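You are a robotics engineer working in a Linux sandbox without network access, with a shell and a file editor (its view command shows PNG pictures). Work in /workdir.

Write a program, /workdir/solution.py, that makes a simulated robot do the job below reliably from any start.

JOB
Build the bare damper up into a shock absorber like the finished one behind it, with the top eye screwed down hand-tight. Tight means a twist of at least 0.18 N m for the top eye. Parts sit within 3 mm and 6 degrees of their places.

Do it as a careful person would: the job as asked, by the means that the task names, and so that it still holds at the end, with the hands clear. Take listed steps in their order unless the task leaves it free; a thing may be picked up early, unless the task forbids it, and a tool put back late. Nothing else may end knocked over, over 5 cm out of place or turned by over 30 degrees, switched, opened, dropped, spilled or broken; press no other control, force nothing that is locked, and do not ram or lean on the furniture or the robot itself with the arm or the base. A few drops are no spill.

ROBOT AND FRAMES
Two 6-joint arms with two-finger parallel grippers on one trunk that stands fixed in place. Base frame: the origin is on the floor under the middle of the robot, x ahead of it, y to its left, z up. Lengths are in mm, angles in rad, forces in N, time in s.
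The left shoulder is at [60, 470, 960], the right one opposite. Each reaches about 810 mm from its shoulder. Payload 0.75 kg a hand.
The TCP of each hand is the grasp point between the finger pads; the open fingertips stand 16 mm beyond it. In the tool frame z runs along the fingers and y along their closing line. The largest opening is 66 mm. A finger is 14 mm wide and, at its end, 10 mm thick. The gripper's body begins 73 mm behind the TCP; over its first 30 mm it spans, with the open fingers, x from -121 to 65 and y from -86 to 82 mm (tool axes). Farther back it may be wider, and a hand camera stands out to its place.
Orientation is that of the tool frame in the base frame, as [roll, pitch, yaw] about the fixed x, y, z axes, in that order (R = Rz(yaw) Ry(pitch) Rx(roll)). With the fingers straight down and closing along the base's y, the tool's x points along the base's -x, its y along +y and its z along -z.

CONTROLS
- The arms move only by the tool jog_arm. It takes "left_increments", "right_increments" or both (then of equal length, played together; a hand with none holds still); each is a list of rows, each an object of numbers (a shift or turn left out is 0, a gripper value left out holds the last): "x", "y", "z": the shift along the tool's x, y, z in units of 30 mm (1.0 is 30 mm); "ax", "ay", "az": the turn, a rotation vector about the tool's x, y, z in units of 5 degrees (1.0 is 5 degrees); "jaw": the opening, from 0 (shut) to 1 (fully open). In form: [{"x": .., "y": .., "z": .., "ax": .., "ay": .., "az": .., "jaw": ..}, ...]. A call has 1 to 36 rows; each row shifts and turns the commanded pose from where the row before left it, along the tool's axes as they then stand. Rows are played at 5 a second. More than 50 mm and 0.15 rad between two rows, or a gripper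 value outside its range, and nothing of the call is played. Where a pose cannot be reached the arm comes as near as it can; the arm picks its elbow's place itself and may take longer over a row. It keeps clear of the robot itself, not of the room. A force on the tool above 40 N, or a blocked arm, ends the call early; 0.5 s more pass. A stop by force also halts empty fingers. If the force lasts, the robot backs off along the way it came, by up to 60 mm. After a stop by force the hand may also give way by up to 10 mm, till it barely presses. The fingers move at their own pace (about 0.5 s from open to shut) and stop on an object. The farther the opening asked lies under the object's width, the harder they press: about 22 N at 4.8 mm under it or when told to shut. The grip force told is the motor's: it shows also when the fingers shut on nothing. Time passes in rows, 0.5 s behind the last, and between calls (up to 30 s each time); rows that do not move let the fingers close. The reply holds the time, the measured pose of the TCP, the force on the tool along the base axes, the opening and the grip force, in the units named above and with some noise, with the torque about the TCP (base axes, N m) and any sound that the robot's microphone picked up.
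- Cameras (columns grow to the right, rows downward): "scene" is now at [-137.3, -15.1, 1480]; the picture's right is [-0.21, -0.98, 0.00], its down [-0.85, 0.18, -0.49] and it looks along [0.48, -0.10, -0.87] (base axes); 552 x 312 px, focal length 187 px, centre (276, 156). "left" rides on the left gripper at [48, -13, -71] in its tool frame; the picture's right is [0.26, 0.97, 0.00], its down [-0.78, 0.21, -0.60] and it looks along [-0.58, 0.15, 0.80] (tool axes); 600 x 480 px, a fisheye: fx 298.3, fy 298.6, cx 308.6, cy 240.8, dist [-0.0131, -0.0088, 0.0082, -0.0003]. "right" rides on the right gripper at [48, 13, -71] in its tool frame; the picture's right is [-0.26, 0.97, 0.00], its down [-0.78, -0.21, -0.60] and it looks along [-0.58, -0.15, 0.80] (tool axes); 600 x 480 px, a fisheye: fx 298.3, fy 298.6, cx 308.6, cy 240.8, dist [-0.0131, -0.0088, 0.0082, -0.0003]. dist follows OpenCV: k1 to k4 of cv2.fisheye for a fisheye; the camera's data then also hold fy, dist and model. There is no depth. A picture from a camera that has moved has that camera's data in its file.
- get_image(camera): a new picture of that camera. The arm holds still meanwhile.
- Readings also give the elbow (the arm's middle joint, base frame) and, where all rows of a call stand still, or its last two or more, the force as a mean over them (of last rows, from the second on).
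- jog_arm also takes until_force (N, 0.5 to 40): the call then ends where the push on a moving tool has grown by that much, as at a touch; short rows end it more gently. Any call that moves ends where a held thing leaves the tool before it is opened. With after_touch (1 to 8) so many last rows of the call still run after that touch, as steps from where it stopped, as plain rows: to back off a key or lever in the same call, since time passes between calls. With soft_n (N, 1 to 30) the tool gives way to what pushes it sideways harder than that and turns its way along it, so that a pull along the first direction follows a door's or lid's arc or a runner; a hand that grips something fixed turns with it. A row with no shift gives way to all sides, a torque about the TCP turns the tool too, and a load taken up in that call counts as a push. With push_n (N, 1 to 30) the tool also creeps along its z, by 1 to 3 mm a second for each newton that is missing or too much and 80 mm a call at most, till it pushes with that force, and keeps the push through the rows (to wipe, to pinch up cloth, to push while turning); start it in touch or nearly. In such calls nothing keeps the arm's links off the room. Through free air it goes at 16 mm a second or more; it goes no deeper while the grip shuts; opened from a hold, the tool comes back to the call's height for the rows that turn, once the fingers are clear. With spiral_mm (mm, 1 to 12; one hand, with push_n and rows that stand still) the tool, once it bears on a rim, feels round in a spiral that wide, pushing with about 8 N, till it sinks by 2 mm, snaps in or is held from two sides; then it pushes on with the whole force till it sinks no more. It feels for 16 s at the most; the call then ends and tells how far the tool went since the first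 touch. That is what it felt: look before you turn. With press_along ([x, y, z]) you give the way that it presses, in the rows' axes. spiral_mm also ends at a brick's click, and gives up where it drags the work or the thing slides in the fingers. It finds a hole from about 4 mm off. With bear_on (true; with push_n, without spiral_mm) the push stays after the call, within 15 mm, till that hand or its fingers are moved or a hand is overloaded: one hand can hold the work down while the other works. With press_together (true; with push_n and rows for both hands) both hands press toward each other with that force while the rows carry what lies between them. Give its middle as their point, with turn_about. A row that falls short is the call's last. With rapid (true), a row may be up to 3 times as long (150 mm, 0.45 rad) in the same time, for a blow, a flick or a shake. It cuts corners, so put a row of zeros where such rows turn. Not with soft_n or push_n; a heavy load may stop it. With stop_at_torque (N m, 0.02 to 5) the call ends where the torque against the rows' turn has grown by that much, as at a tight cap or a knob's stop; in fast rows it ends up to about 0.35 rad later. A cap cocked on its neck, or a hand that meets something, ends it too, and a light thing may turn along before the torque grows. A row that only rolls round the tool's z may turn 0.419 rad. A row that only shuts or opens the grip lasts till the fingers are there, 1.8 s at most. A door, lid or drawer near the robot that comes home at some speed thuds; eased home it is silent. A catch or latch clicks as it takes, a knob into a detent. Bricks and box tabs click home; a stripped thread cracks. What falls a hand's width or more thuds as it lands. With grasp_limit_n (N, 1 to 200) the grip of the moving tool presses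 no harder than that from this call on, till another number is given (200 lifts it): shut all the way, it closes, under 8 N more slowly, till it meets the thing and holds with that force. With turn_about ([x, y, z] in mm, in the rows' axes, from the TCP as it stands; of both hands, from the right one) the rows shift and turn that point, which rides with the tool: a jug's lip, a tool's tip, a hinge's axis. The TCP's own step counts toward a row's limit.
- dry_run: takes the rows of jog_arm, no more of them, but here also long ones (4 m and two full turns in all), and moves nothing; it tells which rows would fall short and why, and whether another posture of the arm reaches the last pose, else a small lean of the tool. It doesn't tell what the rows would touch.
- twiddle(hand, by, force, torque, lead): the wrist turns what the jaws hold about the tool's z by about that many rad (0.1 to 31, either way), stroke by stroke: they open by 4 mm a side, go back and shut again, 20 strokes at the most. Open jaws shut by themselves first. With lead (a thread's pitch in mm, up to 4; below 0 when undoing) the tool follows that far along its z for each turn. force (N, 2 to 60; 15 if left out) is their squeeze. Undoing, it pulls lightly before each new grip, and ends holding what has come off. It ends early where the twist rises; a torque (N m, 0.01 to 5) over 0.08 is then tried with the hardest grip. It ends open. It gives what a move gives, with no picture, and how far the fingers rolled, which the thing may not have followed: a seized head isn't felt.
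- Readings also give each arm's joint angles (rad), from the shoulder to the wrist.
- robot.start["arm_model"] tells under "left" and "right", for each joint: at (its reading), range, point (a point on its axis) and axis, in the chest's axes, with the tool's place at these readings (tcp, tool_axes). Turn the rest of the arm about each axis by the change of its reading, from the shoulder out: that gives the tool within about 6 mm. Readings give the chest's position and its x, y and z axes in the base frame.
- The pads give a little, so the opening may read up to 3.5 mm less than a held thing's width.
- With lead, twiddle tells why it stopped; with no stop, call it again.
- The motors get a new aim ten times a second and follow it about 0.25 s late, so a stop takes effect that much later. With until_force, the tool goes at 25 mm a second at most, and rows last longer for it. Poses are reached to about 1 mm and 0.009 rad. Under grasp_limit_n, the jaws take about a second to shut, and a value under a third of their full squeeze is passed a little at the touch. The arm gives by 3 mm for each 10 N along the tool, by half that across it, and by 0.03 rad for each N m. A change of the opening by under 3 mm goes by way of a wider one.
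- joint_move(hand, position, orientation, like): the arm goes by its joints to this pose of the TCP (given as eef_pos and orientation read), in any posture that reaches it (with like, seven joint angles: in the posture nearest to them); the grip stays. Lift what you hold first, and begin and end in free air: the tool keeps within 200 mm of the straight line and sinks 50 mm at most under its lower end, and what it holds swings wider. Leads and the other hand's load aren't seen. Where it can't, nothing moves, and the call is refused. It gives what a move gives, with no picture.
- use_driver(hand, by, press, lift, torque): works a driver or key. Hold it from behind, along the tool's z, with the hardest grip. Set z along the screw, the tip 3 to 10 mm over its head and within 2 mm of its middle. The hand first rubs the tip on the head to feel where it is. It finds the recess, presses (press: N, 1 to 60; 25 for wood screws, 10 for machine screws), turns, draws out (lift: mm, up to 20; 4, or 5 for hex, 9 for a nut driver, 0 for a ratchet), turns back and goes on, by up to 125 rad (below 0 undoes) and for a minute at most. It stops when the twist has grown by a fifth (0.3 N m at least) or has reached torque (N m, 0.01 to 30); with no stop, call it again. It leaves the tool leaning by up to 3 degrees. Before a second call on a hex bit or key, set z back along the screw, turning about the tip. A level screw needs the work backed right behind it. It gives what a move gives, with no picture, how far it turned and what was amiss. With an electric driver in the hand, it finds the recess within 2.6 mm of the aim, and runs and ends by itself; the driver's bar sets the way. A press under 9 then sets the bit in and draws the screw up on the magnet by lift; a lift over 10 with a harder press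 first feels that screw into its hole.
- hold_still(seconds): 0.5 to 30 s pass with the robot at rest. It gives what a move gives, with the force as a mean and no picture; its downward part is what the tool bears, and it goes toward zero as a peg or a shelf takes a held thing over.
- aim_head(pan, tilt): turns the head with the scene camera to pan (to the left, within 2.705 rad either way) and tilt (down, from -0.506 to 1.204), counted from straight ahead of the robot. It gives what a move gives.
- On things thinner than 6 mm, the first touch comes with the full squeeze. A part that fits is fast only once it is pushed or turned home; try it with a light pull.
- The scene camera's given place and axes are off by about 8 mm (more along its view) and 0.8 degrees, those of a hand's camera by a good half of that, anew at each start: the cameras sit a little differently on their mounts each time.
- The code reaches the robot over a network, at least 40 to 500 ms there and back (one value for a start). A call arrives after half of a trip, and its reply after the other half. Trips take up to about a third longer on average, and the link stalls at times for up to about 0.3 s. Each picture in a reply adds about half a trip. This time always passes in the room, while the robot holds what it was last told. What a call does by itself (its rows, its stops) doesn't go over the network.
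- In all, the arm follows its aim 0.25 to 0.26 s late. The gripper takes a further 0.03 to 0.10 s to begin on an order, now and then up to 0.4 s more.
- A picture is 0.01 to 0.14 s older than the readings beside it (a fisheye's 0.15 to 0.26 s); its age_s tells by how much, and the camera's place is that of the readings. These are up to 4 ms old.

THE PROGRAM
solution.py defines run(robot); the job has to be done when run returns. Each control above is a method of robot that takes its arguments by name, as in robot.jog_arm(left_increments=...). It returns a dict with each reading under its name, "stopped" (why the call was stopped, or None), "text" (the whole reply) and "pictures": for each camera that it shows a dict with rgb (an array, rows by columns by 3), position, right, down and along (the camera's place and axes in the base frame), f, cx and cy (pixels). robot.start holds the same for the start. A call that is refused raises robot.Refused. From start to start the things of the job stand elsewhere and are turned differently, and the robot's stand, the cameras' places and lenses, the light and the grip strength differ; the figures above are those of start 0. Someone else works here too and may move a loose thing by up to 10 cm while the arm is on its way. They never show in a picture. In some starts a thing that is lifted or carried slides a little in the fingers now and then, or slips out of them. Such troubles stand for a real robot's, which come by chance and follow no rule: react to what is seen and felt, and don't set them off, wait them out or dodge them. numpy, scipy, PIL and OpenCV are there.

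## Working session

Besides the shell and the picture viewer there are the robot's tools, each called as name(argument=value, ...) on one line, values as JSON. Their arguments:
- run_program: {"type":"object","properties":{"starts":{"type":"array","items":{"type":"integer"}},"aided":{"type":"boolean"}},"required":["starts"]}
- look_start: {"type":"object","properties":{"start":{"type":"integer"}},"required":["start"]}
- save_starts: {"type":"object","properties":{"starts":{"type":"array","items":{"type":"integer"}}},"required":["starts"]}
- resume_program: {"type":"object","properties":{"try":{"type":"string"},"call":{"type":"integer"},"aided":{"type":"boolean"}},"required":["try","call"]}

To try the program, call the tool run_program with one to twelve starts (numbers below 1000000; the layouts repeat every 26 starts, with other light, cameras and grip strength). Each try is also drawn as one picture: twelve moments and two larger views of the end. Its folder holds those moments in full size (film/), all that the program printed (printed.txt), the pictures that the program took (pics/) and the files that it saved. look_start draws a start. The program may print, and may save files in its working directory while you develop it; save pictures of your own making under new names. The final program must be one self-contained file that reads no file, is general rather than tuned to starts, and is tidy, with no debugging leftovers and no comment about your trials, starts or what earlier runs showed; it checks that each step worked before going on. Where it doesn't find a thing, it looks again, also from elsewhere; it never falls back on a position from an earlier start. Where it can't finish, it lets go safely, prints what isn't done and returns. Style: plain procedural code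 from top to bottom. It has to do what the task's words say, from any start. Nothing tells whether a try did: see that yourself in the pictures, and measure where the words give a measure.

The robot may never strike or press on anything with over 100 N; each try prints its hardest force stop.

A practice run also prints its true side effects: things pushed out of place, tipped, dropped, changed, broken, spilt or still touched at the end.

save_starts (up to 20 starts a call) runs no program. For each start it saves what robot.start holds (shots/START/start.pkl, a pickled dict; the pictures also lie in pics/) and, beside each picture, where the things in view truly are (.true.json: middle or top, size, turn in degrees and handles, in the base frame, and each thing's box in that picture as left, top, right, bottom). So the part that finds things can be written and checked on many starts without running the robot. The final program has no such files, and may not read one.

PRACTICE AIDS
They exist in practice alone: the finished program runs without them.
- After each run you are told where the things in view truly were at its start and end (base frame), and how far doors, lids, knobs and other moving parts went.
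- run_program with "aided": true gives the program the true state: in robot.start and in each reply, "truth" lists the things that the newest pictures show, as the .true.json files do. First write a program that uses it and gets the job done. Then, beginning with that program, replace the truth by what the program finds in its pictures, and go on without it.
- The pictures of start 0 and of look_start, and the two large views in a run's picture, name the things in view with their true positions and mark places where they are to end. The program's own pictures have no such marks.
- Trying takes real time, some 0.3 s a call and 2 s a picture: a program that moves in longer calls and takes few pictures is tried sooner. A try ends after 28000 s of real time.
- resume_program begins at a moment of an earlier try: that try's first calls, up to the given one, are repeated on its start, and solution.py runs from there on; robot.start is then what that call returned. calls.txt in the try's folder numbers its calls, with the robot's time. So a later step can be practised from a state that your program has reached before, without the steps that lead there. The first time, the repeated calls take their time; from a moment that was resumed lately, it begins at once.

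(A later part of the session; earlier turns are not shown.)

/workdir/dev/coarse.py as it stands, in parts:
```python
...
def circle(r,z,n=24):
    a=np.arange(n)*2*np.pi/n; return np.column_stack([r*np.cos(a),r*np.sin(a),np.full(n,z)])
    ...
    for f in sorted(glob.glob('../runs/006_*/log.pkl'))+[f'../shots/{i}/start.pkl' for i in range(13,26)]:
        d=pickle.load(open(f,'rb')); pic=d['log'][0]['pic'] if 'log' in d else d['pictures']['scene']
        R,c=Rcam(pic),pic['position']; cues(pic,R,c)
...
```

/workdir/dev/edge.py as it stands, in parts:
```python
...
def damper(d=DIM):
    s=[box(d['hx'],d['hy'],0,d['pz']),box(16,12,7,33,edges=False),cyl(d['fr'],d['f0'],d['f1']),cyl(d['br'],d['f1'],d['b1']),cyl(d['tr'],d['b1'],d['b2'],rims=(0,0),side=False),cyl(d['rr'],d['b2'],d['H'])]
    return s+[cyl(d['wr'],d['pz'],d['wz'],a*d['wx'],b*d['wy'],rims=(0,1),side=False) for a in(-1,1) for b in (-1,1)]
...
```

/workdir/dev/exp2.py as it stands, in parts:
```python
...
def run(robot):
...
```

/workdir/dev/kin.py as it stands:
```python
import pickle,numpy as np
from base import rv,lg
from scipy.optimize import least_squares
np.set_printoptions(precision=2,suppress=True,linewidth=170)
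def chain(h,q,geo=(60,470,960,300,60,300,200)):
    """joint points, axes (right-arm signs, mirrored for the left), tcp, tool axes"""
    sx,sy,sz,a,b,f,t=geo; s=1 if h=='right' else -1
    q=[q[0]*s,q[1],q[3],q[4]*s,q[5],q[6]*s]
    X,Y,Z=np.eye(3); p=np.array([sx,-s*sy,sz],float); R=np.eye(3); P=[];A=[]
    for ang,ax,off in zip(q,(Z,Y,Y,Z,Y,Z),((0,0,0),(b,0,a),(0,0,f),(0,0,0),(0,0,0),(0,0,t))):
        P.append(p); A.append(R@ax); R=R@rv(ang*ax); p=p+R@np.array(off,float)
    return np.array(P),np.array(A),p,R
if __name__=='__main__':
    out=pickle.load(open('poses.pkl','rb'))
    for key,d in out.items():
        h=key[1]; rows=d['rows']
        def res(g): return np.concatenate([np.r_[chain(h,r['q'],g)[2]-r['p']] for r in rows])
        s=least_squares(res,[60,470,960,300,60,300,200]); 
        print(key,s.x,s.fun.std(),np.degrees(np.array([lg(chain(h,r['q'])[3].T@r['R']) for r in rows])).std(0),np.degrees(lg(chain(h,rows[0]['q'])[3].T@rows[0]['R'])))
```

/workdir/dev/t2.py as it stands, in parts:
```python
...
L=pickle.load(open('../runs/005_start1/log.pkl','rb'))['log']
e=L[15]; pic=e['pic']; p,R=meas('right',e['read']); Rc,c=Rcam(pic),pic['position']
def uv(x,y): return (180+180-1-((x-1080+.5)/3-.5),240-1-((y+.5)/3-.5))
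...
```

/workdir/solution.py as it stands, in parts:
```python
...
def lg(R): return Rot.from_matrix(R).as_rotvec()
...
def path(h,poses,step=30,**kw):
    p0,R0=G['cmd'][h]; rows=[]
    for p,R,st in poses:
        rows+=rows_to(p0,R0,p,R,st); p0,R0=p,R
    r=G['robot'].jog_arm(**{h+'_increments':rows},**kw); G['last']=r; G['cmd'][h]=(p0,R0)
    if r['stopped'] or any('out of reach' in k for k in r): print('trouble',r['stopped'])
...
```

View /tmp/m.png

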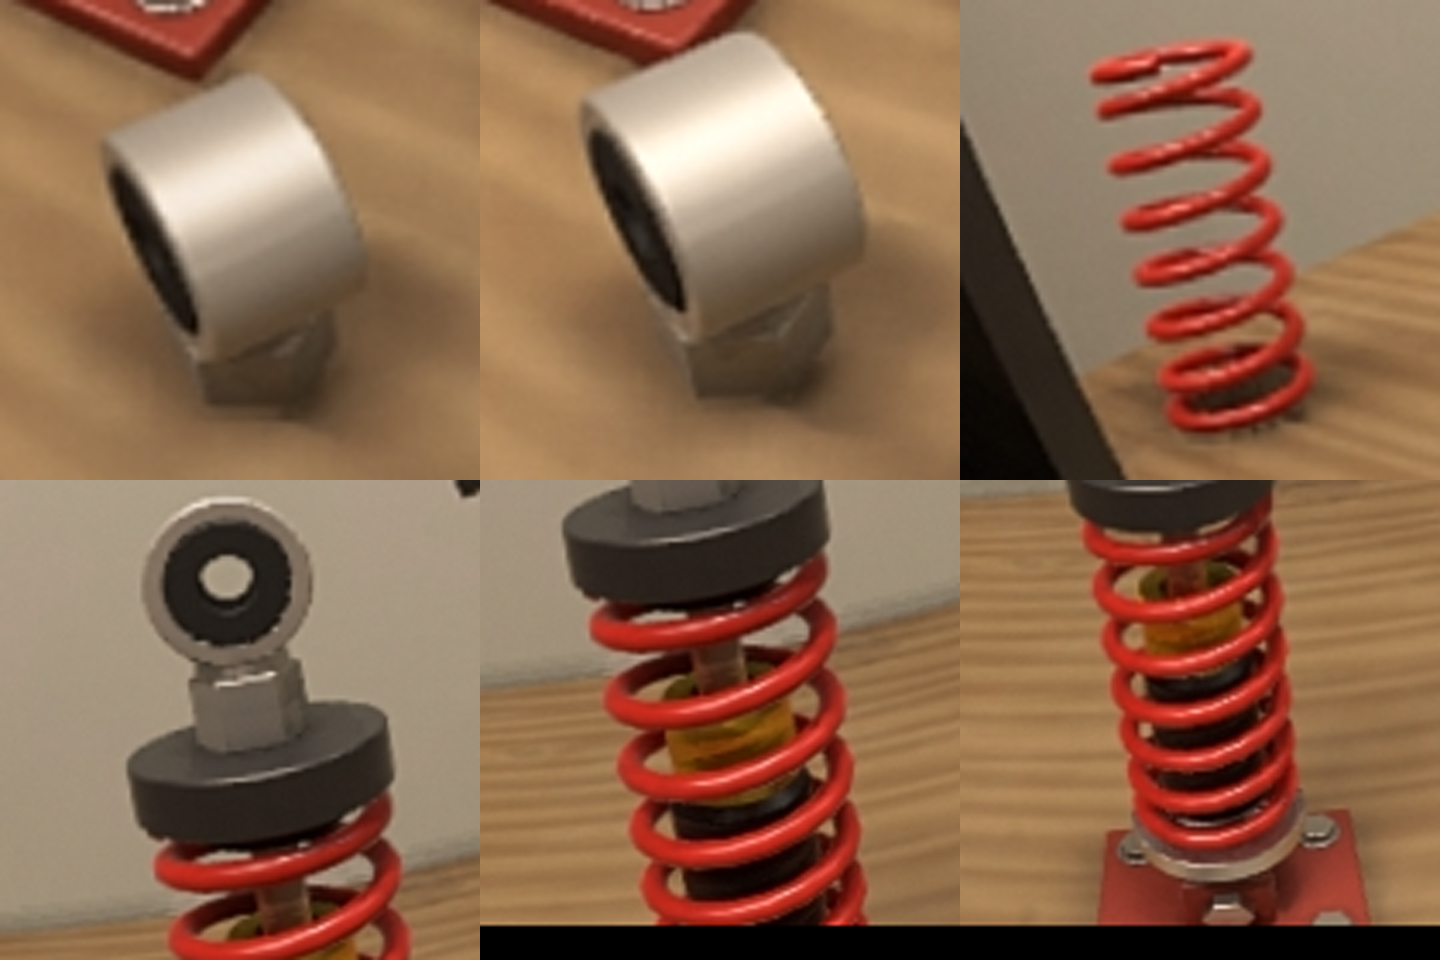

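```bash
cd /workdir/dev; cat > /tmp/f.py <<'E'
import sys; sys.path.insert(0,'/workdir/dev')
from kin import *
out=pickle.load(open('poses.pkl','rb'))
for key,d in out.items():
    h=key[1]; E=[];M=[];qp=None
    for r in d['rows']:
        P,A,p,R=chain(h,r['q']); J=np.vstack([np.cross(A,p-P).T,A.T]); e=np.r_[r['cmd'][0]-p,lg(r['cmd'][1]@R.T)]
        s=1 if h=='right' else -1
        q=np.array(r['q'])[[0,1,3,4,5,6]]*[s,1,1,s,1,s]
        if qp is not None and abs(q[4])>.3: E.append(1000*np.linalg.solve(J,e)); M.append(1000*(q-qp))
        qp=q
    E=np.array(E);M=np.array(M)
    print(key,' | '.join('%5.1f(%3.1f) %5.1f(%3.1f)'%(np.median(E[M[:,j]>30,j]),E[M[:,j]>30,j].std(),np.median(E[M[:,j]<-30,j]),E[M[:,j]<-30,j].std()) for j in range(6)))
E
python3 /tmp/f.py 2>/dev/null; head -24 ../runs/008_start20/printed.txt; sed -n '/^def run/,$p' ../runs/008_start20/solution.py
```

```text
(1, 'right')   4.9(0.8)  -3.7(2.4) |   4.6(7.4) -18.7(7.4) |  13.8(6.2)  -0.5(11.3) |   nan(nan)  -5.0(0.0) |   1.5(8.9) -11.0(3.6) |  10.1(1.8)  -5.3(2.0)
(1, 'left')   2.0(1.4)  -3.7(2.9) |   7.1(6.8) -16.7(3.3) |  10.1(7.2) -12.7(11.5) |   nan(nan)   nan(nan) |   5.8(7.0) -10.1(5.7) |   8.3(2.8)  -9.2(3.5)
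(5, 'right')   3.9(1.4)  -2.4(1.8) |   3.4(6.3) -22.3(2.9) |  14.3(3.5)  -9.4(5.2) |   nan(nan)   nan(nan) |   5.9(4.3)  -9.7(2.9) |  10.1(3.6)  -9.1(1.2)
(5, 'left')   4.7(1.5)  -4.6(1.2) |   5.2(3.1) -17.5(2.9) |  14.6(4.4)  -4.2(4.9) |   nan(nan)   nan(nan) |  -1.5(1.5) -10.4(7.4) |   7.2(1.3)  -9.2(1.7)
(8, 'right')   0.9(4.3)  -3.2(3.1) |   3.8(10.8) -17.4(8.4) |  15.2(3.6) -11.1(14.6) |   nan(nan)   nan(nan) |   7.2(10.3)  -9.5(2.9) |   1.5(2.6) -12.2(3.2)
(8, 'left')   5.2(1.0)  -1.6(2.3) |  -0.3(7.5) -26.1(6.7) |  23.9(5.1)  -1.1(19.3) | -20.9(0.0)   nan(nan) |  -3.2(7.7) -18.1(3.6) |   9.2(1.2)  -4.8(10.9)
(20, 'right')   3.0(1.7)  -1.6(2.5) |   6.2(4.5) -11.9(3.8) |   9.5(4.6)  -4.2(6.2) |   nan(nan)   nan(nan) |   0.8(2.7)  -7.7(1.1) |   8.9(3.4)  -5.2(1.5)
(20, 'left')   5.9(0.5)  -4.2(1.3) |  -2.8(10.9) -26.0(3.3) |  17.9(16.2)   6.9(21.5) | -18.9(0.0)   nan(nan) |  -4.8(9.6) -15.0(11.3) |   7.2(1.4)  -7.0(9.8)
plain [-0.2 -1.3 -0.1] [-0.2 -0.2  0.3] [5.1 0.1 1.8] eef-fk [-0.4 -0.6  0. ]
wait [-0.1 -2.1  0.2] [-0.2 -0.2 -0.2] [2.7 0.8 0.4] eef-fk [-0.3 -0.6  0. ]
wait [-0.1 -2.1  0.2] [-0.2 -0.2 -0.2] [1.4 1.9 1.1] eef-fk [-0.3 -0.8 -0.1]
integ [-0.5  0.9  0.1] [ 0.2 -0.1 -0.1] [ 1.8 -0.6  1.8] eef-fk [ 0.1 -0.6  1.8]
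integ [-0.9 -0.8 -0.1] [-0.3  0.  -0. ] [4.7 1.9 1.6] eef-fk [-1.3 -0.6 -0.7]
integ [0.4 0.9 2.4] [ 0.1 -0.3  0.1] [ 7.3 -0.9  1.3] eef-fk [ 0.3  0.  -0.3]
integ [0.3 0.9 1.5] [-0.2 -0.1  0.3] [7.2 0.7 1. ] eef-fk [-1.1  0.5 -0.7]
loop [-0.3 -0.4 -2.5] [-0.3  0.1 -0.3] [2.6 1.  2.8] eef-fk [-0.6  0.5 -0.3]
loop [ 0.1 -0.9 -0. ] [ 0.  -0.1  0.2] [2.7 0.2 3.1] eef-fk [-1.4 -0.1  0.7]
loop [-0.3  1.6 -0.8] [0.1 0.  0.3] [1.7 0.8 3.1] eef-fk [-1.1 -1.   0.8]
loop [ 0.2 -0.8  1. ] [ 0.   0.1 -0.3] [3.2 0.6 2.6] eef-fk [ 1.1 -1.1 -0.8]
down [ 0.4 -0.8 -2.1] [ 0.   0.5 -0.3] [0.7 0.4 3.4] eef-fk [ 0.5 -0.8 -0.8]
down [ 0.6 -0.8 -2. ] [-0.   0.5 -0.2] [0.2 1.5 2.8] eef-fk [ 0.  -1.  -0.5]
down [ 0.4 -0.7 -2.1] [ 0.   0.6 -0.3] [0.6 0.9 2.6] eef-fk [ 0.4 -0.  -0.2]
down [ 0.6  0.1 -2. ] [ 0.   0.5 -0.2] [ 1.  -0.4  3.3] eef-fk [-1.5 -0.4 -0.3]
up [3.7 0.1 9.9] [ 0.  -1.  -0.2] [-1.   0.4 -4.1] eef-fk [-1.5  0.5  1. ]
up [ 2.5  0.1 11.7] [ 0.1 -1.1 -0.3] [ 0.2  1.1 -4.2] eef-fk [-1.5 -0.3 -0.5]
plain [-3.1  2.6  2.2] [-0.3 -0.5  0.2] [7.3 0.2 1.9] eef-fk [ 0.1 -0.3 -0.1]
wait [-3.1  2.2  3.1] [-0.4 -0.5  0.2] [ 7.7 -0.2  1.8] eef-fk [ 0.6 -1.3  0.3]
wait [-2.8  2.2  3.8] [-0.4 -0.6  0.2] [7.6 0.6 2.3] eef-fk [ 0.7 -1.1  0.9]
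integ [-0.8  2.5  5.2] [ 0.2 -0.6  0.1] [13.6 -1.1  2.3] eef-fk [-1.2  0.5  1.4]
integ [ 0.4 -1.2 -0.2] [ 0.2 -0.1 -0.3] [10.6  0.2  0.3] eef-fk [-1.  -0.2 -0.7]
integ [ 0.4 -2.3  0.4] [-0.1 -0.1 -0.3] [13.8  0.5  3.1] eef-fk [-0.7  0.3 -0.2]
integ [ 0.5 -2.1  0.2] [-0.1  0.2 -0.2] [10.8 -0.2  1. ] eef-fk [-0.6  0.5 -0.6]
def run(robot):
    init(robot)
    move('left',[300,380,1100],aim(0,-20)); h='right'
    for p,tilt in (([330,-150,1040],25),([400,-30,1040],25)):
        p=np.array(p,float); az=np.degrees(np.arctan2(*(p-SH[h])[1::-1])); R=aim(tilt,az); A=rv([0,0,np.radians(az)])
        move(h,p+[0,0,30],R); move(h,p,R); show('plain',h,p,R,A)
        for k in range(2): G['last']=robot.hold_still(seconds=1.); show('wait',h,p,R,A)
        b=np.zeros(6)
        for k in range(4):
            b+=err(h,p,R); move(h,p+b[:3],rv(b[3:])@R); show('integ',h,p,R,A)
        b=np.zeros(6)
        for k in range(4):
            pc,Rc=p+b[:3],rv(b[3:])@R
            path(h,[(pc+A@[0,7,22],Rc,15),(pc+[0,0,12],Rc,8),(pc,Rc,4)]); show('loop',h,p,R,A); b+=err(h,p,R)
        for k in range(1,5):
            move(h,pc-[0,0,15*k],Rc,step=4); show('down',h,p-[0,0,15*k],R,A)
        for k in range(1,3):
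            move(h,pc-[0,0,60-15*k],Rc,step=4); show('up',h,p-[0,0,60-15*k],R,A)
```

```bash
mkdir -p /workdir/src; cd /workdir/src; cat > a_geom.py <<'E'
"""Build the bare damper up into a shock absorber: collar, bump stop, spring, cap and top eye.

Lengths are in mm and angles in rad. Poses are 4 x 4 matrices. The damper is fixed to the table, so it
serves as the landmark against which the joint errors of both arms are measured from their pictures.
"""
from types import SimpleNamespace

import cv2
import numpy as np
from scipy.spatial.transform import Rotation

X, Y, Z = np.eye(3)
TABLE = 730.0
SIDE = {"right": 1, "left": -1}

now = SimpleNamespace()  # what the program knows at the moment; run() fills it


class Unfinished(Exception):
    """A step did not work; the text tells what is amiss."""


# ---------------------------------------------------------------- poses

def turn(vector):
    return cv2.Rodrigues(np.array(vector, float))[0]


def pose(place=(0, 0, 0), axes=np.eye(3)):
    result = np.eye(4)
    result[:3, :3], result[:3, 3] = axes, place
    return result


def inverse(frame):
    return pose(-frame[:3, :3].T @ frame[:3, 3], frame[:3, :3].T)


def carry(frame, points):
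    return points @ frame[:3, :3].T + frame[:3, 3]


def nudge(twist):
    """The pose made of a shift and a rotation vector."""
    return pose(twist[:3], turn(twist[3:]))


def twist_of(frame):
    return np.r_[frame[:3, 3], Rotation.from_matrix(frame[:3, :3]).as_rotvec()]


def raised(frame, height):
    return pose(height * Z) @ frame


def leaning(tilt, heading):
    """Tool axes with the fingers down, their tips swung out by tilt toward heading."""
    return turn(heading * Z) @ turn((np.pi - tilt) * Y)


def bearing(vector):
    return np.arctan2(vector[1], vector[0])


def wrapped(angle):
    return (angle + np.pi) % (2 * np.pi) - np.pi


def unit(vectors):
    return vectors / np.maximum(np.linalg.norm(vectors, axis=-1, keepdims=True), 1e-9)


# ---------------------------------------------------------------- the arms

UPPER_ARM, ELBOW_SET, FOREARM, WRIST_TO_TCP = 300.0, 60.0, 300.0, 200.0
LINKS = np.array([0 * Z, UPPER_ARM * Z + ELBOW_SET * X, FOREARM * Z, 0 * Z, 0 * Z, WRIST_TO_TCP * Z])
JOINT_AXES = (Z, Y, Y, Z, Y, Z)
JOINT_LOW = np.array([-2.9, -1.7, 0.3, -2.0, 0.25, -3.0])
JOINT_HIGH = np.array([2.9, 1.19, 2.9, 2.0, 2.15, 3.0])
# How far an arm may be off: six joint zeros, the shoulder's shift and lean, the tool's shift and lean.
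ARM_DOUBT = np.array([0.05] * 6 + [15, 15, 5, 0.008, 0.008] + [1, 1, 1, 0.005, 0.005])


def shoulder(hand):
    return np.array([60.0, -470.0 * SIDE[hand], 960.0])


def read_joints(hand):
    side = SIDE[hand]
    return np.array(now.reading[hand + "_joint angles"])[[0, 1, 3, 4, 5, 6]] * [side, 1, 1, side, 1, side]


def chain(joints):
    """The poses of all links of a faultless arm, from its shoulder."""
    frames = [np.eye(4)]
    for angle, axis, link in zip(joints, JOINT_AXES, LINKS):
        axes = turn(angle * axis)
        frames.append(frames[-1] @ pose(axes @ link, axes))
    return frames


def arm_ends(hand, errors):
    return (pose(shoulder(hand) + errors[6:9], turn([*errors[9:11], 0])),
            pose(errors[11:14], turn([*errors[14:16], 0])))


def tool_pose(hand, joints=None, errors=None):
    """Where the tool truly is at these joint readings (by default the present ones)."""
    joints = read_joints(hand) if joints is None else joints
    errors = now.errors[hand] if errors is None else errors
    foot, tip = arm_ends(hand, errors)
    return foot @ chain(joints + errors[:6])[-1] @ tip


def joints_for(hand, tool):
    """The joint readings that truly bring the tool to this pose, or as near as the stretched arm comes."""
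    foot, tip = arm_ends(hand, now.errors[hand])
    flange = inverse(foot) @ tool @ inverse(tip)
    wrist = flange[:3, 3] - WRIST_TO_TCP * flange[:3, 2]
    upper, crook = np.hypot(UPPER_ARM, ELBOW_SET), np.arctan2(ELBOW_SET, UPPER_ARM)
    bend = np.arccos(np.clip((wrist @ wrist - upper ** 2 - FOREARM ** 2) / (2 * upper * FOREARM), -1, 1))
    slope = np.arctan2(np.hypot(*wrist[:2]), wrist[2])
    slope -= np.arctan2(FOREARM * np.sin(bend), upper + FOREARM * np.cos(bend))
    rest = (turn(bearing(wrist) * Z) @ turn((slope + bend) * Y)).T @ flange[:3, :3]
    joints = [bearing(wrist), slope - crook, bend + crook, bearing(rest[:, 2]),
              np.arccos(np.clip(rest[2, 2], -1, 1)), np.arctan2(rest[2, 1], -rest[2, 0])]
    return wrapped(joints - now.errors[hand][:6])


def slack(hand, tool):
    """By how much (rad) the joint nearest to its limit stays inside it at this pose."""
    joints = joints_for(hand, tool)
    bend = joints[2] + now.errors[hand][2] - JOINT_LOW[2]
    return min(bend, (joints - JOINT_LOW).min(), (JOINT_HIGH - joints).min())


E
cat > b_see.py <<'E'
# ---------------------------------------------------------------- shapes
# A shape is a list of (kind, pose, data): solids that hide things, and edges that show in a picture.

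def curve(points, kind="edge"):
    return [(kind, np.eye(4), (points, unit(np.gradient(points, axis=0))))]


def line(start, end):
    count = max(3, int(np.linalg.norm(np.subtract(end, start)) / 2.5))
    return curve(np.linspace(start, end, 2 * count + 1)[1::2])


def rim(radius, height):
    angles = np.linspace(0, 2 * np.pi, int(2.5 * radius) + 4, endpoint=False)
    return curve(np.column_stack([radius * np.cos(angles), radius * np.sin(angles), height + 0 * angles]))


def post(radius, bottom, top, kind="post"):
    return [(kind, pose((bottom + top) / 2 * Z), (radius, (top - bottom) / 2))]


def disc(radius, bottom, top):
    return post(radius, bottom, top) + rim(radius, bottom) + rim(radius, top)


def block(half_x, half_y, bottom, top):
    return [("block", pose((bottom + top) / 2 * Z), np.array([half_x, half_y, (top - bottom) / 2]))]


def polygon(corners, height):
    return [edge for k in range(len(corners)) for edge in line([*corners[k - 1], height], [*corners[k], height])]


def placed(frame, shape):
    return [(kind, frame @ own, data) for kind, own, data in shape]


def coil():
    turns = np.linspace(0, COIL_TURNS[-1], 260)
    angles = 2 * np.pi * turns
    heights = np.interp(turns, COIL_TURNS, COIL_HEIGHTS)
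    return curve(np.column_stack([COIL_RADIUS * np.cos(angles), COIL_RADIUS * np.sin(angles), heights]), "wire")


COIL_RADIUS, WIRE_RADIUS = 21.75, 2.75
COIL_TURNS, COIL_HEIGHTS = (0, 0.75, 6.25, 7), (2.75, 7, 108, 112.25)
ROD_TIP = 192.0
PLATE = [(-35, -42), (35, -42), (35, 42), (-35, 42)]
DAMPER = (block(35, 42, 0, 6.5) + polygon(PLATE, 0) + polygon(PLATE, 6.5) + block(16, 12, 7, 33)
          + [edge for x in (-23, 23) for y in (-30, 30) for edge in placed(pose((x, y, 0)), rim(7, 9))]
          + disc(22, 41, 44) + disc(15, 44, 113) + post(12, 113, 116, "core") + disc(5, 116, ROD_TIP))
EYE_RING = pose(32.5 * Z, turn(np.pi / 2 * X))
SHAPES = {
    "collar": disc(25.5, 0, 8) + disc(18, 8, 18) + rim(16, 18),
    "bump stop": disc(13, 0, 22) + rim(5.6, 22),
    "spring": coil(),
    "cap": disc(25.5, 6, 18) + rim(5.6, 18),
    "top eye": (placed(EYE_RING, disc(15.5, -11, 11) + rim(12, -11) + rim(12, 11))
                + post(9.2, 0, 16) + rim(9.2, 0)),
}
# Colour probes: (cue, weight, radius, height) of rings about a thing's upright axis.
PROBES = {
    "damper": [("red", 1, 30, 8), ("red", -1, 66, 0), ("wood", 0.4, 66, 0), ("dark", 0.35, 8, 60),
               ("dark", 0.35, 8, 100), ("red", -0.5, 8, 100), ("red", -0.5, 18, 140)],
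    "finished": [("red", 0.6, 36, 8), ("red", 0.5, 18, 80), ("red", 0.5, 18, 140), ("dark", 0.6, 14, 175),
                 ("red", -0.6, 66, 0), ("dark", -0.4, 40, 175)],
    "collar": [("grey", 0.5, 21, 8), ("wood", -0.5, 21, 8), ("wood", 0.7, 35, 8), ("dark", -0.5, 21, 8),
               ("grey", -0.3, 35, 8), ("red", -1, 21, 8)],
    "bump stop": [("yellow", 0.5, 9, 8), ("yellow", 0.5, 9, 18), ("yellow", -0.7, 24, 8)],
    "spring": [("red", 0.5, 18, 18), ("red", 0.5, 18, 60), ("red", 0.5, 18, 100), ("red", -0.5, 42, 60),
               ("dark", -0.5, 8, 60)],
    "cap": [("dark", 0.5, 10, 18), ("dark", 0.5, 20, 18), ("dark", -0.8, 35, 18), ("red", -1, 35, 18)],
    "top eye": [("wood", -0.3, 5, 18), ("wood", -0.4, 8, 36), ("grey", 0.4, 8, 36), ("wood", 0.7, 27, 36),
                ("yellow", -1, 5, 18), ("red", -1, 5, 18)],
}


def hidden(shape, points, eye):
    """Which points lie behind one of the shape's solids, seen from eye."""
    result = np.zeros(len(points), bool)
    for kind, frame, data in shape:
        if kind in ("edge", "wire"):
            continue
        start = (points - frame[:3, 3]) @ frame[:3, :3]
        way = (eye - points) @ frame[:3, :3] + 1e-9
        half = (data if kind == "block" else np.array([1e6, 1e6, data[1]])) - 0.15
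        low, high = (-half - start) / way, (half - start) / way
        enter, leave = np.minimum(low, high).max(1), np.maximum(low, high).min(1)
        if kind != "block":
            square = (way[:, :2] ** 2).sum(1)
            middle = -(start[:, :2] * way[:, :2]).sum(1) / square
            depth = middle ** 2 - ((start[:, :2] ** 2).sum(1) - (data[0] - 0.15) ** 2) / square
            chord = np.sqrt(np.maximum(depth, 0))
            enter, leave = np.maximum(enter, middle - chord), np.minimum(leave, middle + chord)
        result |= np.maximum(enter, 0) < np.minimum(leave, 1)
    return result


def outline(shape, eye):
    """Points on the shape's edges and silhouettes as seen from eye, and the edges' directions."""
    edges = []
    for kind, frame, data in shape:
        local = carry(inverse(frame), eye)
        if kind == "edge":
            edges.append((frame, *data))
        elif kind == "wire":
            across = WIRE_RADIUS * unit(np.cross(data[1], local - data[0]))
            edges += [(frame, data[0] + side * across, data[1]) for side in (-1, 1)]
        elif kind == "post" and np.hypot(*local[:2]) > 1.05 * data[0]:
            for side in (-1, 1):
                foot = turn((bearing(local) + side * np.arccos(data[0] / np.hypot(*local[:2]))) * Z) @ X * data[0]
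                edges.append((frame, *line(foot - data[1] * Z, foot + data[1] * Z)[0][2]))
    return (np.vstack([carry(frame, points) for frame, points, _ in edges]),
            np.vstack([along @ frame[:3, :3].T for frame, _, along in edges]))


# ---------------------------------------------------------------- pictures

def project(view, points):
    """The pixels of points given in the camera's axes."""
    across = np.hypot(points[..., 0], points[..., 1]) + 1e-9
    if "dist" in view:
        angle = np.arctan2(across, points[..., 2])
        scale = angle * np.polyval([*view["dist"][::-1], 1], np.minimum(angle, 1.4) ** 2) / across
    else:
        scale = 1 / np.maximum(points[..., 2], 1e-3)
    focal = [view["f"], view.get("fy", view["f"])]
    return points[..., :2] * scale[..., None] * focal + [view["cx"], view["cy"]]


def sample(image, pixels):
    flat = np.clip(pixels, -9, 9999).astype(np.float32).reshape(len(pixels), -1, 2)
    values = cv2.remap(image, flat[..., 0], flat[..., 1], cv2.INTER_LINEAR)
    return values.reshape(pixels.shape[:-1] + image.shape[2:])


def ramp(values, low, high):
    return np.clip((values - low) / (high - low), 0, 1)


def cues(view):
    """Maps of how red, yellow, dark, grey or wooden each pixel is, judged against the table around it."""
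    if "cues" not in view:
        logs = np.log(cv2.GaussianBlur(view["rgb"].astype(np.float32), (0, 0), 0.6) + 10)
        tones = np.dstack([logs[..., 0] - logs[..., 1], logs[..., 1] - logs[..., 2], logs.mean(2)])
        warm, green, light = tones.transpose(2, 0, 1)
        table = (view["free"] > 0) & (warm + green > 0.3) & (np.abs(warm - green + 0.1) < 0.17) & (light > 4.2)
        tones -= np.median(tones[table if table.sum() > 500 else view["free"] > 0], axis=0)
        table = view["free"] * (np.abs(tones) < [0.1, 0.12, 0.7]).all(2)
        sums = cv2.GaussianBlur((np.dstack([tones, np.ones_like(table)]) * table[..., None])[::4, ::4], (0, 0), 6)
        sums = cv2.resize(sums, table.shape[::-1])
        warm, green, light = (tones - sums[..., :3] / (sums[..., 3:] + 0.02)).transpose(2, 0, 1)
        maps = {"red": ramp(warm - green, 0.15, 0.4) * ramp(warm, -0.02, 0.1),
                "yellow": ramp(green - warm, 0.2, 0.45) * ramp(light, -0.9, -0.6),
                "dark": ramp(-light, 0.35, 0.8) * ramp(warm, 0.35, 0.1),
                "grey": ramp(-warm - green, 0.12, 0.32),
                "wood": ramp(np.hypot(warm, green), 0.2, 0.07) * ramp(np.abs(light), 0.5, 0.2)}
        view["cues"] = {name: (values * view["free"]).astype(np.float32) for name, values in maps.items()}
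    return view["cues"]


def search(views, probes, centre, span, count):
    """The places on the table within span of centre where the probes fit best, as (pose, score)."""
    step, border = 3, 24
    ticks = step * np.arange(-span // step - border, span // step + border + 1)
    grid = np.stack(np.meshgrid(centre[0] + ticks, centre[1] + ticks, [TABLE], indexing="ij"), -1)[:, :, 0]
    pixels = {height: [project(view, carry(inverse(view["pose"]), grid + height * Z)) for view in views]
              for height in {probe[3] for probe in probes}}
    offsets = step * np.hypot(*np.mgrid[-border:border + 1, -border:border + 1])
    scores = 0
    for cue, weight, radius, height in probes:
        ring = ramp(np.abs(offsets - radius), step, 0)
        hits = sum(sample(cues(view)[cue], at) for view, at in zip(views, pixels[height]))
        seen = sum(sample(view["free"], at) for view, at in zip(views, pixels[height]))
        hits, seen = (cv2.filter2D(layer, -1, ring / ring.sum()) for layer in (hits, seen))
        scores = scores + weight * hits / np.maximum(seen, 0.6)
    scores[np.linalg.norm(grid[..., :2] - centre[:2], axis=2) > span] = -9
    found = []
    while len(found) < count and scores.max() > -9:
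        best = grid[np.unravel_index(scores.argmax(), scores.shape)]
        found.append((pose(best), scores.max()))
        scores[np.linalg.norm(grid - best, axis=2) < 30] = -9
    return found


def edges_across(view, pixels, normals, reach):
    """Where along each normal the picture has edges, and how clear they are."""
    steps = np.arange(-reach - 1.5, reach + 1.51, 0.5)
    spots = pixels[:, None] + steps[:, None] * normals[:, None]
    along = (normals[:, ::-1] * [1, -1])[:, None]
    colours = sum(sample(view["soft"], spots + side * along) for side in (-1, 0, 1)) / 3
    slopes = np.linalg.norm(colours[:, 2:] - colours[:, :-2], axis=2)
    before, here, after = slopes[:, :-2], slopes[:, 1:-1], slopes[:, 2:]
    peak = (here >= before) & (here > after)
    offsets = steps[2:-2] + 0.25 * (before - after) / np.minimum(before - 2 * here + after, -1e-6)
    return np.where(peak, offsets, 0), np.where(peak, here ** 2 / (here ** 2 + 64), 0) ** 2


def edge_terms(view, shape, frame, spread, width):
    """For the visible edge points of a shape: their pixel shift per unknown, and the edges near them."""
    to_camera = inverse(view["pose"]) @ frame
    eye = inverse(to_camera)[:3, 3]
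    points, along = outline(shape, eye)
    pixels = project(view, carry(to_camera, points))
    along = project(view, carry(to_camera, points + 0.1 * along)) - pixels
    length = np.linalg.norm(along, axis=1)
    keep = (length > 0.3 * np.median(length)) & (sample(view["free"], pixels) > 0.98)
    keep &= ~hidden(shape, points, eye) & ~hidden(view["screens"], carry(frame, points), view["pose"][:3, 3])
    if keep.sum() < 12:
        return None
    points, pixels, normals = points[keep], pixels[keep], unit(along[keep, ::-1] * [-1, 1])
    shifts = [((project(view, carry(to_camera @ nudge(1e-3 * twist), points)) - pixels) * normals).sum(1)
              for twist in spread.T]
    return (1e3 * np.array(shifts).T, *edges_across(view, pixels, normals, np.ceil(2.5 * width)))


def fit(views, shape, frame, spread, widths=(6, 4, 2.5, 1.5, 1, 0.8)):
    """Move a shape from frame till its edges lie on those in the views.

    The columns of spread are the twists by which it may be off. Gives its pose, the share of its edge
    points that found an edge, and the information that the edges hold on the columns.
    """
    unknowns = np.zeros(spread.shape[1])
    for width in widths:
        terms = [edge_terms(view, shape, frame @ nudge(spread @ unknowns), spread, width) for view in views]
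        if not any(terms):
            return frame, 0.0, None
        shifts, offsets, clarity = (np.vstack(column) for column in zip(*filter(None, terms)))
        change = np.zeros_like(unknowns)
        for _ in range(6):
            pull = clarity * np.exp(-0.5 * ((offsets - (shifts @ change)[:, None]) / width) ** 2)
            matched = pull.sum(1) / (pull.sum(1) + 0.15)
            weighted = shifts.T * matched / max(width, 1.5) ** 2
            wanted = (pull * offsets).sum(1) / (pull.sum(1) + 1e-9)
            change = np.linalg.solve(weighted @ shifts + np.eye(len(change)), weighted @ wanted - unknowns)
        unknowns = unknowns + change
    return frame @ nudge(spread @ unknowns), matched.sum() / max(len(matched), 40), weighted @ shifts


def best_fit(views, shape, frames, spread, widths=(6, 4, 2.5, 1.5, 1, 0.8)):
    """Fit from several first guesses and finish the most promising ones."""
    rough = sorted((fit(views, shape, frame, spread, widths[:-2]) for frame in frames), key=lambda found: -found[1])
    return max((fit(views, shape, found[0], spread, widths[-3:]) for found in rough[:3]), key=lambda found: found[1])


# ---------------------------------------------------------------- the hand cameras

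# Corners of a finger in the tool frame, y counted outward from its inner face.
FINGER_CORNERS = np.array([[8.3, 0.39, 15.53], [-1.45, -0.03, 14.15], [-25.25, 6.64, -51.25], [17.9, 24.51, -35.48]])
FINGER_HULLS = (np.vstack([FINGER_CORNERS, [[-25, 24, -51], [21, 5, -40]]]),
                np.array([[22, 3, -38], [28, 3, -48], [28, 26, -48], [21, 26, -36], [-26, 5, -55], [-26, 26, -55],
                          [26, 3, -68], [26, 28, -68], [-23, 5, -74], [-23, 28, -74]]))


def drawn_mount(hand):
    """The camera's pose on the tool as the robot tells it."""
    along = unit(np.array([-0.5768, -0.1528 * SIDE[hand], 0.8025]))
    right = unit(np.cross(Z, along)) * -1
    return pose((48, 13 * SIDE[hand], -71), np.column_stack([right, np.cross(along, right), along]))


def on_fingers(points, opening):
    return [(points + opening / 2 * Y) * [1, side, 1] for side in (-1, 1)]


def clear_of_fingers(view, mount, opening):
    """1 where the picture shows the room, 0 on the fingers and outside the lens."""
    free = np.zeros(view["rgb"].shape[:2], np.uint8)
    cv2.circle(free, (int(view["cx"]), int(view["cy"])), 305, 1, -1)
    for hull in FINGER_HULLS:
        for corners in on_fingers(hull, opening):
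            points = np.linspace(corners[:, None], corners[None], 7).reshape(-1, 3)
            pixels = project(view, carry(inverse(mount), points))
            cv2.fillConvexPoly(free, cv2.convexHull(pixels.astype(np.int32)), 0)
    return cv2.erode(free, np.ones((7, 7)), borderValue=0).astype(np.float32)


def take_picture(camera):
    view = dict(now.robot.get_image(camera=camera)["pictures"][camera], screens=[])
    view["soft"] = cv2.GaussianBlur(16 * np.sqrt(view["rgb"].astype(np.float32) + 8), (0, 0), 0.6)
    view["free"] = np.ones(view["rgb"].shape[:2], np.float32)
    view["pose"] = pose(view["position"], np.column_stack([view["right"], view["down"], view["along"]]))
    return view


def measure_mount(hand, view):
    """Find from the edges of the open fingers how the camera sits on the tool."""
    edges = []
    for tip, heel, back, knuckle in on_fingers(FINGER_CORNERS, 66):
        for start, end, first, last in ((tip, heel, .15, .85), (heel, back, .03, .9), (tip, knuckle, .05, .75)):
            edges += line(start + first * (end - start), start + last * (end - start))
    view = dict(view, pose=drawn_mount(hand))
    guesses = [pose(shift) for shift in ((0, 0, 0), (4, 0, -4), (-4, 0, 4), (0, 5, 0), (0, -5, 0), (4, 0, 4), (-4, 0, -4))]
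    about_camera = pose(view["pose"][:3, 3])
    found, score, _ = best_fit([view], placed(inverse(about_camera), edges), [about_camera @ g for g in guesses],
                               np.diag([4, 4, 4, 0.004, 0.004, 0.004]), (10, 6, 4, 2.5, 1.5, 1, 0.8))
    note("mount", hand, score, (about_camera @ inverse(found) @ view["pose"])[:3, 3])  # DBG
    if score > now.mount_score[hand]:
        now.mount[hand], now.mount_score[hand] = about_camera @ inverse(found) @ view["pose"], score


def look(hand):
    """A picture from the hand's camera, with the camera's true pose as far as it is known."""
    view = take_picture(hand)
    if now.mount_score[hand] < 0.8 and opening(hand) > 64:
        measure_mount(hand, view)
    view.update(hand=hand, joints=read_joints(hand), free=clear_of_fingers(view, now.mount[hand], opening(hand)))
    view["pose"] = tool_pose(hand) @ now.mount[hand]
    keep_view(view)  # DBG
    return view


# ---------------------------------------------------------------- measuring the arms against the damper

def misfit(hand, sighting, errors):
    """The twist between the damper and where a sighting puts it, if the arm has these errors."""
    seen = tool_pose(hand, sighting["joints"], errors) @ sighting["damper"]
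    return twist_of(inverse(now.damper) @ seen)


def misfit_slopes(hand, sighting):
    errors = now.errors[hand]
    here = misfit(hand, sighting, errors)
    return np.array([misfit(hand, sighting, errors + 1e-4 * step) - here for step in np.diag(ARM_DOUBT)]).T / 1e-4


def play_in(slopes):
    """The covariance that play and reading steps of the joints add to a single sighting."""
    joints = slopes[:, :6] * 0.0012 / ARM_DOUBT[:6]
    return joints @ joints.T + np.diag([0.3, 0.3, 0.3, 0.0015, 0.0015, 0.0015]) ** 2


def calibrate(hand):
    """Solve for the arm's errors from all its sightings; the newest counts most."""
    for _ in range(3):
        information, pull = np.eye(len(ARM_DOUBT)), -now.errors[hand] / ARM_DOUBT
        for sighting in now.sightings[hand]:
            slopes = misfit_slopes(hand, sighting)
            age = 1 if sighting is now.sightings[hand][-1] else 3
            weighted = slopes.T @ np.linalg.inv(sighting["doubt"] + age * play_in(slopes))
            information += weighted @ slopes
            pull -= weighted @ misfit(hand, sighting, now.errors[hand])
        now.errors[hand] = now.errors[hand] + ARM_DOUBT * np.linalg.solve(information, pull)
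    now.doubt[hand] = np.linalg.inv(information)


def first_guesses(view, headings):
    """Poses of the damper to start from while the arm may be degrees off."""
    eye = view["pose"][:3, 3]
    spot = search([view], PROBES["damper"], now.damper[:3, 3], 120, 1)[0][0][:3, 3]
    swing = turn(np.cross(unit(now.damper[:3, 3] - eye), unit(spot - eye)))
    middle = pose(eye + unit(spot - eye) * np.linalg.norm(now.damper[:3, 3] - eye), swing @ now.damper[:3, :3])
    return [middle @ pose(axes=turn(heading * Z)) for heading in headings]


def sight_damper(view):
    """Fit the damper in a hand's picture and let that improve the arm's calibration. True if it was seen."""
    hand = view["hand"]
    sighting = {"joints": view["joints"], "damper": inverse(tool_pose(hand, view["joints"])) @ now.damper}
    slopes = misfit_slopes(hand, sighting)
    spread = np.linalg.cholesky(slopes @ now.doubt[hand] @ slopes.T + 9 * play_in(slopes))
    shape = DAMPER + [piece for name, frame in now.fitted.items() for piece in placed(frame, SHAPES[name])]
    first_of_all = not any(now.sightings.values())
    if now.sightings[hand]:
        guesses = [now.damper]
    else:
        guesses = first_guesses(view, np.arange(-1.4, 1.6, 0.26) if first_of_all else (-0.12, 0, 0.12))
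    if len(now.sightings[hand]) < 3:
        found, score, information = best_fit([view], shape, guesses, spread, (10, 8, 6, 4, 3, 2, 1.5, 1, 0.8))
    else:
        found, score, information = fit([view], shape, now.damper, spread, (4, 2.5, 1.5, 1, 0.8))
    note("damper", hand, score, twist_of(inverse(now.damper) @ found) * DEG)  # DBG
    overlay(view, shape, found)  # DBG
    if score < 0.55:
        return False
    if first_of_all:
        now.damper = pose(now.damper[:3, 3], turn(bearing(found[:, 0]) * Z))
    sighting["damper"] = now.mount[hand] @ inverse(view["pose"]) @ found
    sighting["doubt"] = spread @ np.linalg.inv(information + 0.05 * np.eye(6)) @ spread.T
    now.sightings[hand].append(sighting)
    calibrate(hand)
    view["pose"] = now.damper @ inverse(found) @ view["pose"]
    return True


E
cat > z_dbg.py <<'E'
import pickle, time, os  # DBG
np.set_printoptions(precision=2, suppress=True, linewidth=170)  # DBG
DEG = np.array([1, 1, 1, 57.3, 57.3, 57.3])  # DBG
VIEWS = []  # DBG
def note(*a):  # DBG
    print("%5.1f" % getattr(now, "reading", {}).get("clock", 0), *[("%.2f" % v if isinstance(v, (float, np.floating)) else v) for v in a])  # DBG
def keep_view(view):  # DBG
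    view["n"] = len(VIEWS); view["marks"] = []; view["opening"] = opening(view["hand"]) if "hand" in view else 0; VIEWS.append(view)  # DBG
    view["mount"] = now.mount.get(view.get("hand"))  # DBG
    view["state"] = {k: pickle.loads(pickle.dumps(getattr(now, k))) for k in ("damper", "fitted", "loose", "held", "errors", "doubt", "finished") if hasattr(now, k)}  # DBG
    note("picture", view["n"], view.get("hand"))  # DBG
def overlay(view, shape, frame):  # DBG
    eye = carry(inverse(frame), view["pose"][:3, 3]); P, _ = outline(shape, eye); P = P[~hidden(shape, P, eye)]  # DBG
    view.get("marks", []).append(project(view, carry(inverse(view["pose"]) @ frame, P)).astype(np.float32))  # DBG
def dump():  # DBG
    pickle.dump([{k: v for k, v in w.items() if k not in ("soft", "cues", "free")} for w in VIEWS], open("views.pkl", "wb"))  # DBG
E
cat > /workdir/dev/t3.py <<'E'
import pickle,json,time,sys
src=''.join(open('/workdir/src/'+f).read() for f in ('a_geom.py','z_dbg.py','b_see.py')); exec(src)
sys.path.insert(0,'/workdir/dev'); from mont import mont
def opening(h): return now.reading[h+'_gripper_width']
class Fake:
    def get_image(s,camera): return {'pictures':{camera:s.e['pic']}}
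def reset():
    now.errors={h:np.zeros(16) for h in SIDE}; now.doubt={h:np.eye(16) for h in SIDE}; now.sightings={h:[] for h in SIDE}
    now.mount={h:drawn_mount(h) for h in SIDE}; now.mount_score={h:0 for h in SIDE}; now.fitted={}; VIEWS.clear()
if __name__=='__main__':
  out={}
  for st,D in ((1,(380,-50)),(5,(330,50)),(8,(330,-50)),(20,(330,-100))):
    L=pickle.load(open(f'/workdir/runs/007_start{st}/log.pkl','rb'))['log']; reset(); now.robot=Fake(); now.damper=pose([*D,730]); V=[]
    t=time.time()
    for e in L:
        if e['cam']=='scene': continue
        now.robot.e=e; now.reading=e['read']; v=look(e['cam']); v['tag']=e['tag']
        if sight_damper(v): V.append({k:w for k,w in v.items() if k not in('soft','cues','free')})
    print(time.time()-t,bearing(now.damper[:,0]),now.errors)
    T={t['name']:t for t in json.load(open(f'/workdir/shots/{st}/pics/000_scene.true.json'))['things']}
    out[st]=(V,now.damper,T,now.mount)
  pickle.dump(out,open('/workdir/dev/cal.pkl','wb'))
E
cd /workdir/dev; python3 t3.py | grep -v picture > /tmp/o.txt; head -48 /tmp/o.txt; grep -E "mount|left':|right':" /tmp/o.txt | cut -c1-330; grep damper /tmp/o.txt | awk '$4<0.65' | head -20
```

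```text
  9.5 mount right 0.86 [ 43.25  14.53 -75.43]
  9.5 damper right 0.79 [-15.3    8.19  -0.55   1.93   2.83  -0.41]
 11.1 damper right 0.77 [-1.1  -0.34  1.42 -0.01  0.01  0.1 ]
 13.3 damper right 0.78 [-0.16  0.47 -0.44  0.1   0.12 -0.09]
 16.4 damper right 0.78 [ 0.91  1.25  0.32  0.28 -0.16 -0.05]
 20.6 damper right 0.77 [-0.89 -1.63 -0.91 -0.14  0.1   0.12]
 25.9 damper right 0.78 [-0.7   0.61 -0.41 -0.05 -0.2  -0.01]
 29.2 damper right 0.79 [-0.26 -0.42  0.29  0.06 -0.05 -0.06]
 32.0 damper right 0.80 [-0.44  0.22 -0.7   0.    0.14  0.06]
 36.8 damper right 0.79 [ 0.01  0.52  1.07  0.33  0.02 -0.18]
 40.0 damper right 0.78 [-0.31 -0.28  0.68  0.04 -0.15 -0.03]
 41.7 damper right 0.78 [-0.39 -0.66 -1.11 -0.14  0.13 -0.01]
 43.1 damper right 0.80 [ 0.38 -0.93  0.02 -0.21  0.01 -0.  ]
 45.0 damper right 0.79 [ 0.48  1.26  0.39  0.09 -0.08  0.08]
 46.5 damper right 0.79 [ 1.17  0.49 -0.15  0.05 -0.06 -0.  ]
 48.1 damper right 0.80 [-0.48  0.53  0.25  0.1  -0.05  0.05]
 49.8 damper right 0.79 [ 7.42 -5.03 -0.13 -0.35 -0.55 -0.67]
 51.7 damper right 0.80 [ 2.16 -0.57  0.55 -0.09 -0.37  0.  ]
 53.5 damper right 0.78 [-1.89  2.29 -0.38 -0.01  0.05  0.26]
 55.0 damper right 0.80 [-0.08  1.    0.16  0.03 -0.05  0.12]
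 56.9 damper right 0.79 [ 0.37 -1.11 -0.78 -0.17  0.08 -0.02]
 62.2 mount left 0.84 [ 46.1  -11.02 -77.45]
 62.2 damper left 0.75 [24.87 -3.32  2.48 -0.24 -3.45  5.58]
 63.9 damper left 0.76 [-0.   -0.62 -2.16  0.25  0.16  0.36]
 65.9 damper left 0.76 [ 0.16  0.56 -0.5   0.08  0.07 -0.08]
 69.0 damper left 0.77 [ 1.18 -1.16  0.07 -0.11 -0.18  0.08]
 73.3 damper left 0.78 [ 0.1  -0.29 -0.79 -0.15  0.04  0.02]
 78.8 damper left 0.78 [ 0.84 -0.08  0.38 -0.06 -0.19  0.19]
 82.2 damper left 0.76 [-0.73  0.5  -0.13  0.14 -0.02  0.21]
 85.1 damper left 0.77 [ 0.33 -0.7   0.5   0.12  0.1   0.09]
 89.7 damper left 0.79 [-0.37 -0.56 -0.81  0.02  0.13  0.03]
 92.8 damper left 0.77 [ 0.14  0.24 -2.6  -0.06 -0.15  0.01]
 94.4 damper left 0.73 [ 0.28  0.17 -0.46  0.   -0.06  0.01]
 95.9 damper left 0.70 [-0.32  0.53  0.42  0.15  0.06 -0.01]
 97.7 damper left 0.78 [ 0.77 -0.85  1.32 -0.22 -0.13  0.02]
 99.2 damper left 0.78 [ 0.89 -1.08  0.38  0.01 -0.1  -0.04]
100.8 damper left 0.79 [ 1.52  1.88  0.2   0.03 -0.13  0.13]
102.4 damper left 0.32 [-4.29  0.07  2.34 -0.1   0.04 -0.39]
104.3 damper left 0.78 [-5.6  -4.95  1.11 -0.54  0.37 -0.54]
106.2 damper left 0.78 [ 0.73 -0.05  0.16 -0.01 -0.08 -0.06]
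107.6 damper left 0.77 [ 1.37 -0.14  0.36 -0.04 -0.12 -0.  ]
109.4 damper left 0.75 [-0.16  0.23  0.77  0.01  0.05  0.01]
27.98079228401184 -0.006387305085729083 {'right': array([ 0.01,  0.  ,  0.  , -0.07, -0.01,  0.02, -5.67,  6.64,  3.37,  0.  ,  0.01,  0.33, -0.08,  0.37, -0.  , -0.  ]), 'left': array([ 0.  , -0.01,  0.01, -0.05,  0.04,  0.1 , 12.35,  6.55,  0.93, -0.  , -0.  , -0.1 ,  0.15,  0.47,  0.  , -0.  ])}
  9.5 mount right 0.85 [ 47.15  17.49 -74.92]
  9.5 damper right 0.78 [-15.59   8.95   1.47   1.43   2.06   2.04]
 10.9 damper right 0.76 [ 1.7  -1.87  0.87 -0.05 -0.06 -0.1 ]
 12.8 damper right 0.78 [ 2.76  0.12  0.67  0.03 -0.3  -0.58]
 15.6 damper right 0.75 [ 0.09 -1.23  0.19  0.08 -0.12 -0.06]
  9.5 mount right 0.86 [ 43.25  14.53 -75.43]
 62.2 mount left 0.84 [ 46.1  -11.02 -77.45]
27.98079228401184 -0.006387305085729083 {'right': array([ 0.01,  0.  ,  0.  , -0.07, -0.01,  0.02, -5.67,  6.64,  3.37,  0.  ,  0.01,  0.33, -0.08,  0.37, -0.  , -0.  ]), 'left': array([ 0.  , -0.01,  0.01, -0.05,  0.04,  0.1 , 12.35,  6.55,  0.93, -0.  , -0.  , -0.1 ,  0.15,  0.47,  0.  , -0.  ])}
  9.5 mount right 0.85 [ 47.15  17.49 -74.92]
 57.6 mount left 0.86 [ 43.5  -11.95 -63.09]
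19.3253173828125 0.03612760489402374 {'right': array([ 0.04,  0.01,  0.01, -0.04, -0.01,  0.04, 16.61, -7.88,  4.81, -0.  , -0.  , -0.31, -0.01,  0.06,  0.  ,  0.  ]), 'left': array([  0.03,  -0.  ,   0.  ,   0.  ,  -0.01,  -0.06, -16.91,  -9.55,   1.57,  -0.  ,   0.  ,   0.19,  -0.05,   0.54,  -0.  ,  -0.  ])}
  9.5 mount right 0.85 [ 52.24  11.3  -78.36]
 63.8 mount left 0.84 [ 49.19 -15.93 -76.6 ]
17.06068229675293 0.058691383750289844 {'right': array([  0.06,   0.  ,   0.01,  -0.02,  -0.02,   0.06,  20.06, -13.26,   4.4 ,  -0.  ,  -0.  ,   0.32,  -0.13,   0.12,  -0.  ,   0.  ]), 'left': array([  0.05,  -0.01,   0.01,   0.01,  -0.01,  -0.01, -28.37, -14.5 ,   2.61,  -0.  ,   0.  ,   1.09,  -0.44,   0.31,  -0.  ,  -0.  ])}
  9.5 mount right 0.85 [ 43.55  11.63 -74.21]
 61.2 mount left 0.86 [ 50.77  -9.07 -74.  ]
19.29245948791504 -0.02259568191682492 {'right': array([-0.02,  0.  ,  0.02, -0.02,  0.02, -0.02, -0.  ,  7.02,  3.07,  0.  , -0.01, -0.05,  0.2 ,  0.25,  0.  , -0.  ]), 'left': array([-0.01, -0.  ,  0.01, -0.04,  0.01, -0.  , 17.06,  9.13,  1.83,  0.  , -0.01,  0.6 ,  0.08,  0.2 ,  0.  ,  0.  ])}
102.4 damper left 0.32 [-4.29  0.07  2.34 -0.1   0.04 -0.39]
 84.3 damper left 0.62 [-0.51 -0.42 -2.66  0.02  0.24  0.23]
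 87.3 damper left 0.64 [-0.11  0.03 -0.74  0.08  0.1   0.18]
 48.7 damper right 0.24 [-5.69  1.41 -0.89 -0.15 -0.01  0.6 ]
```

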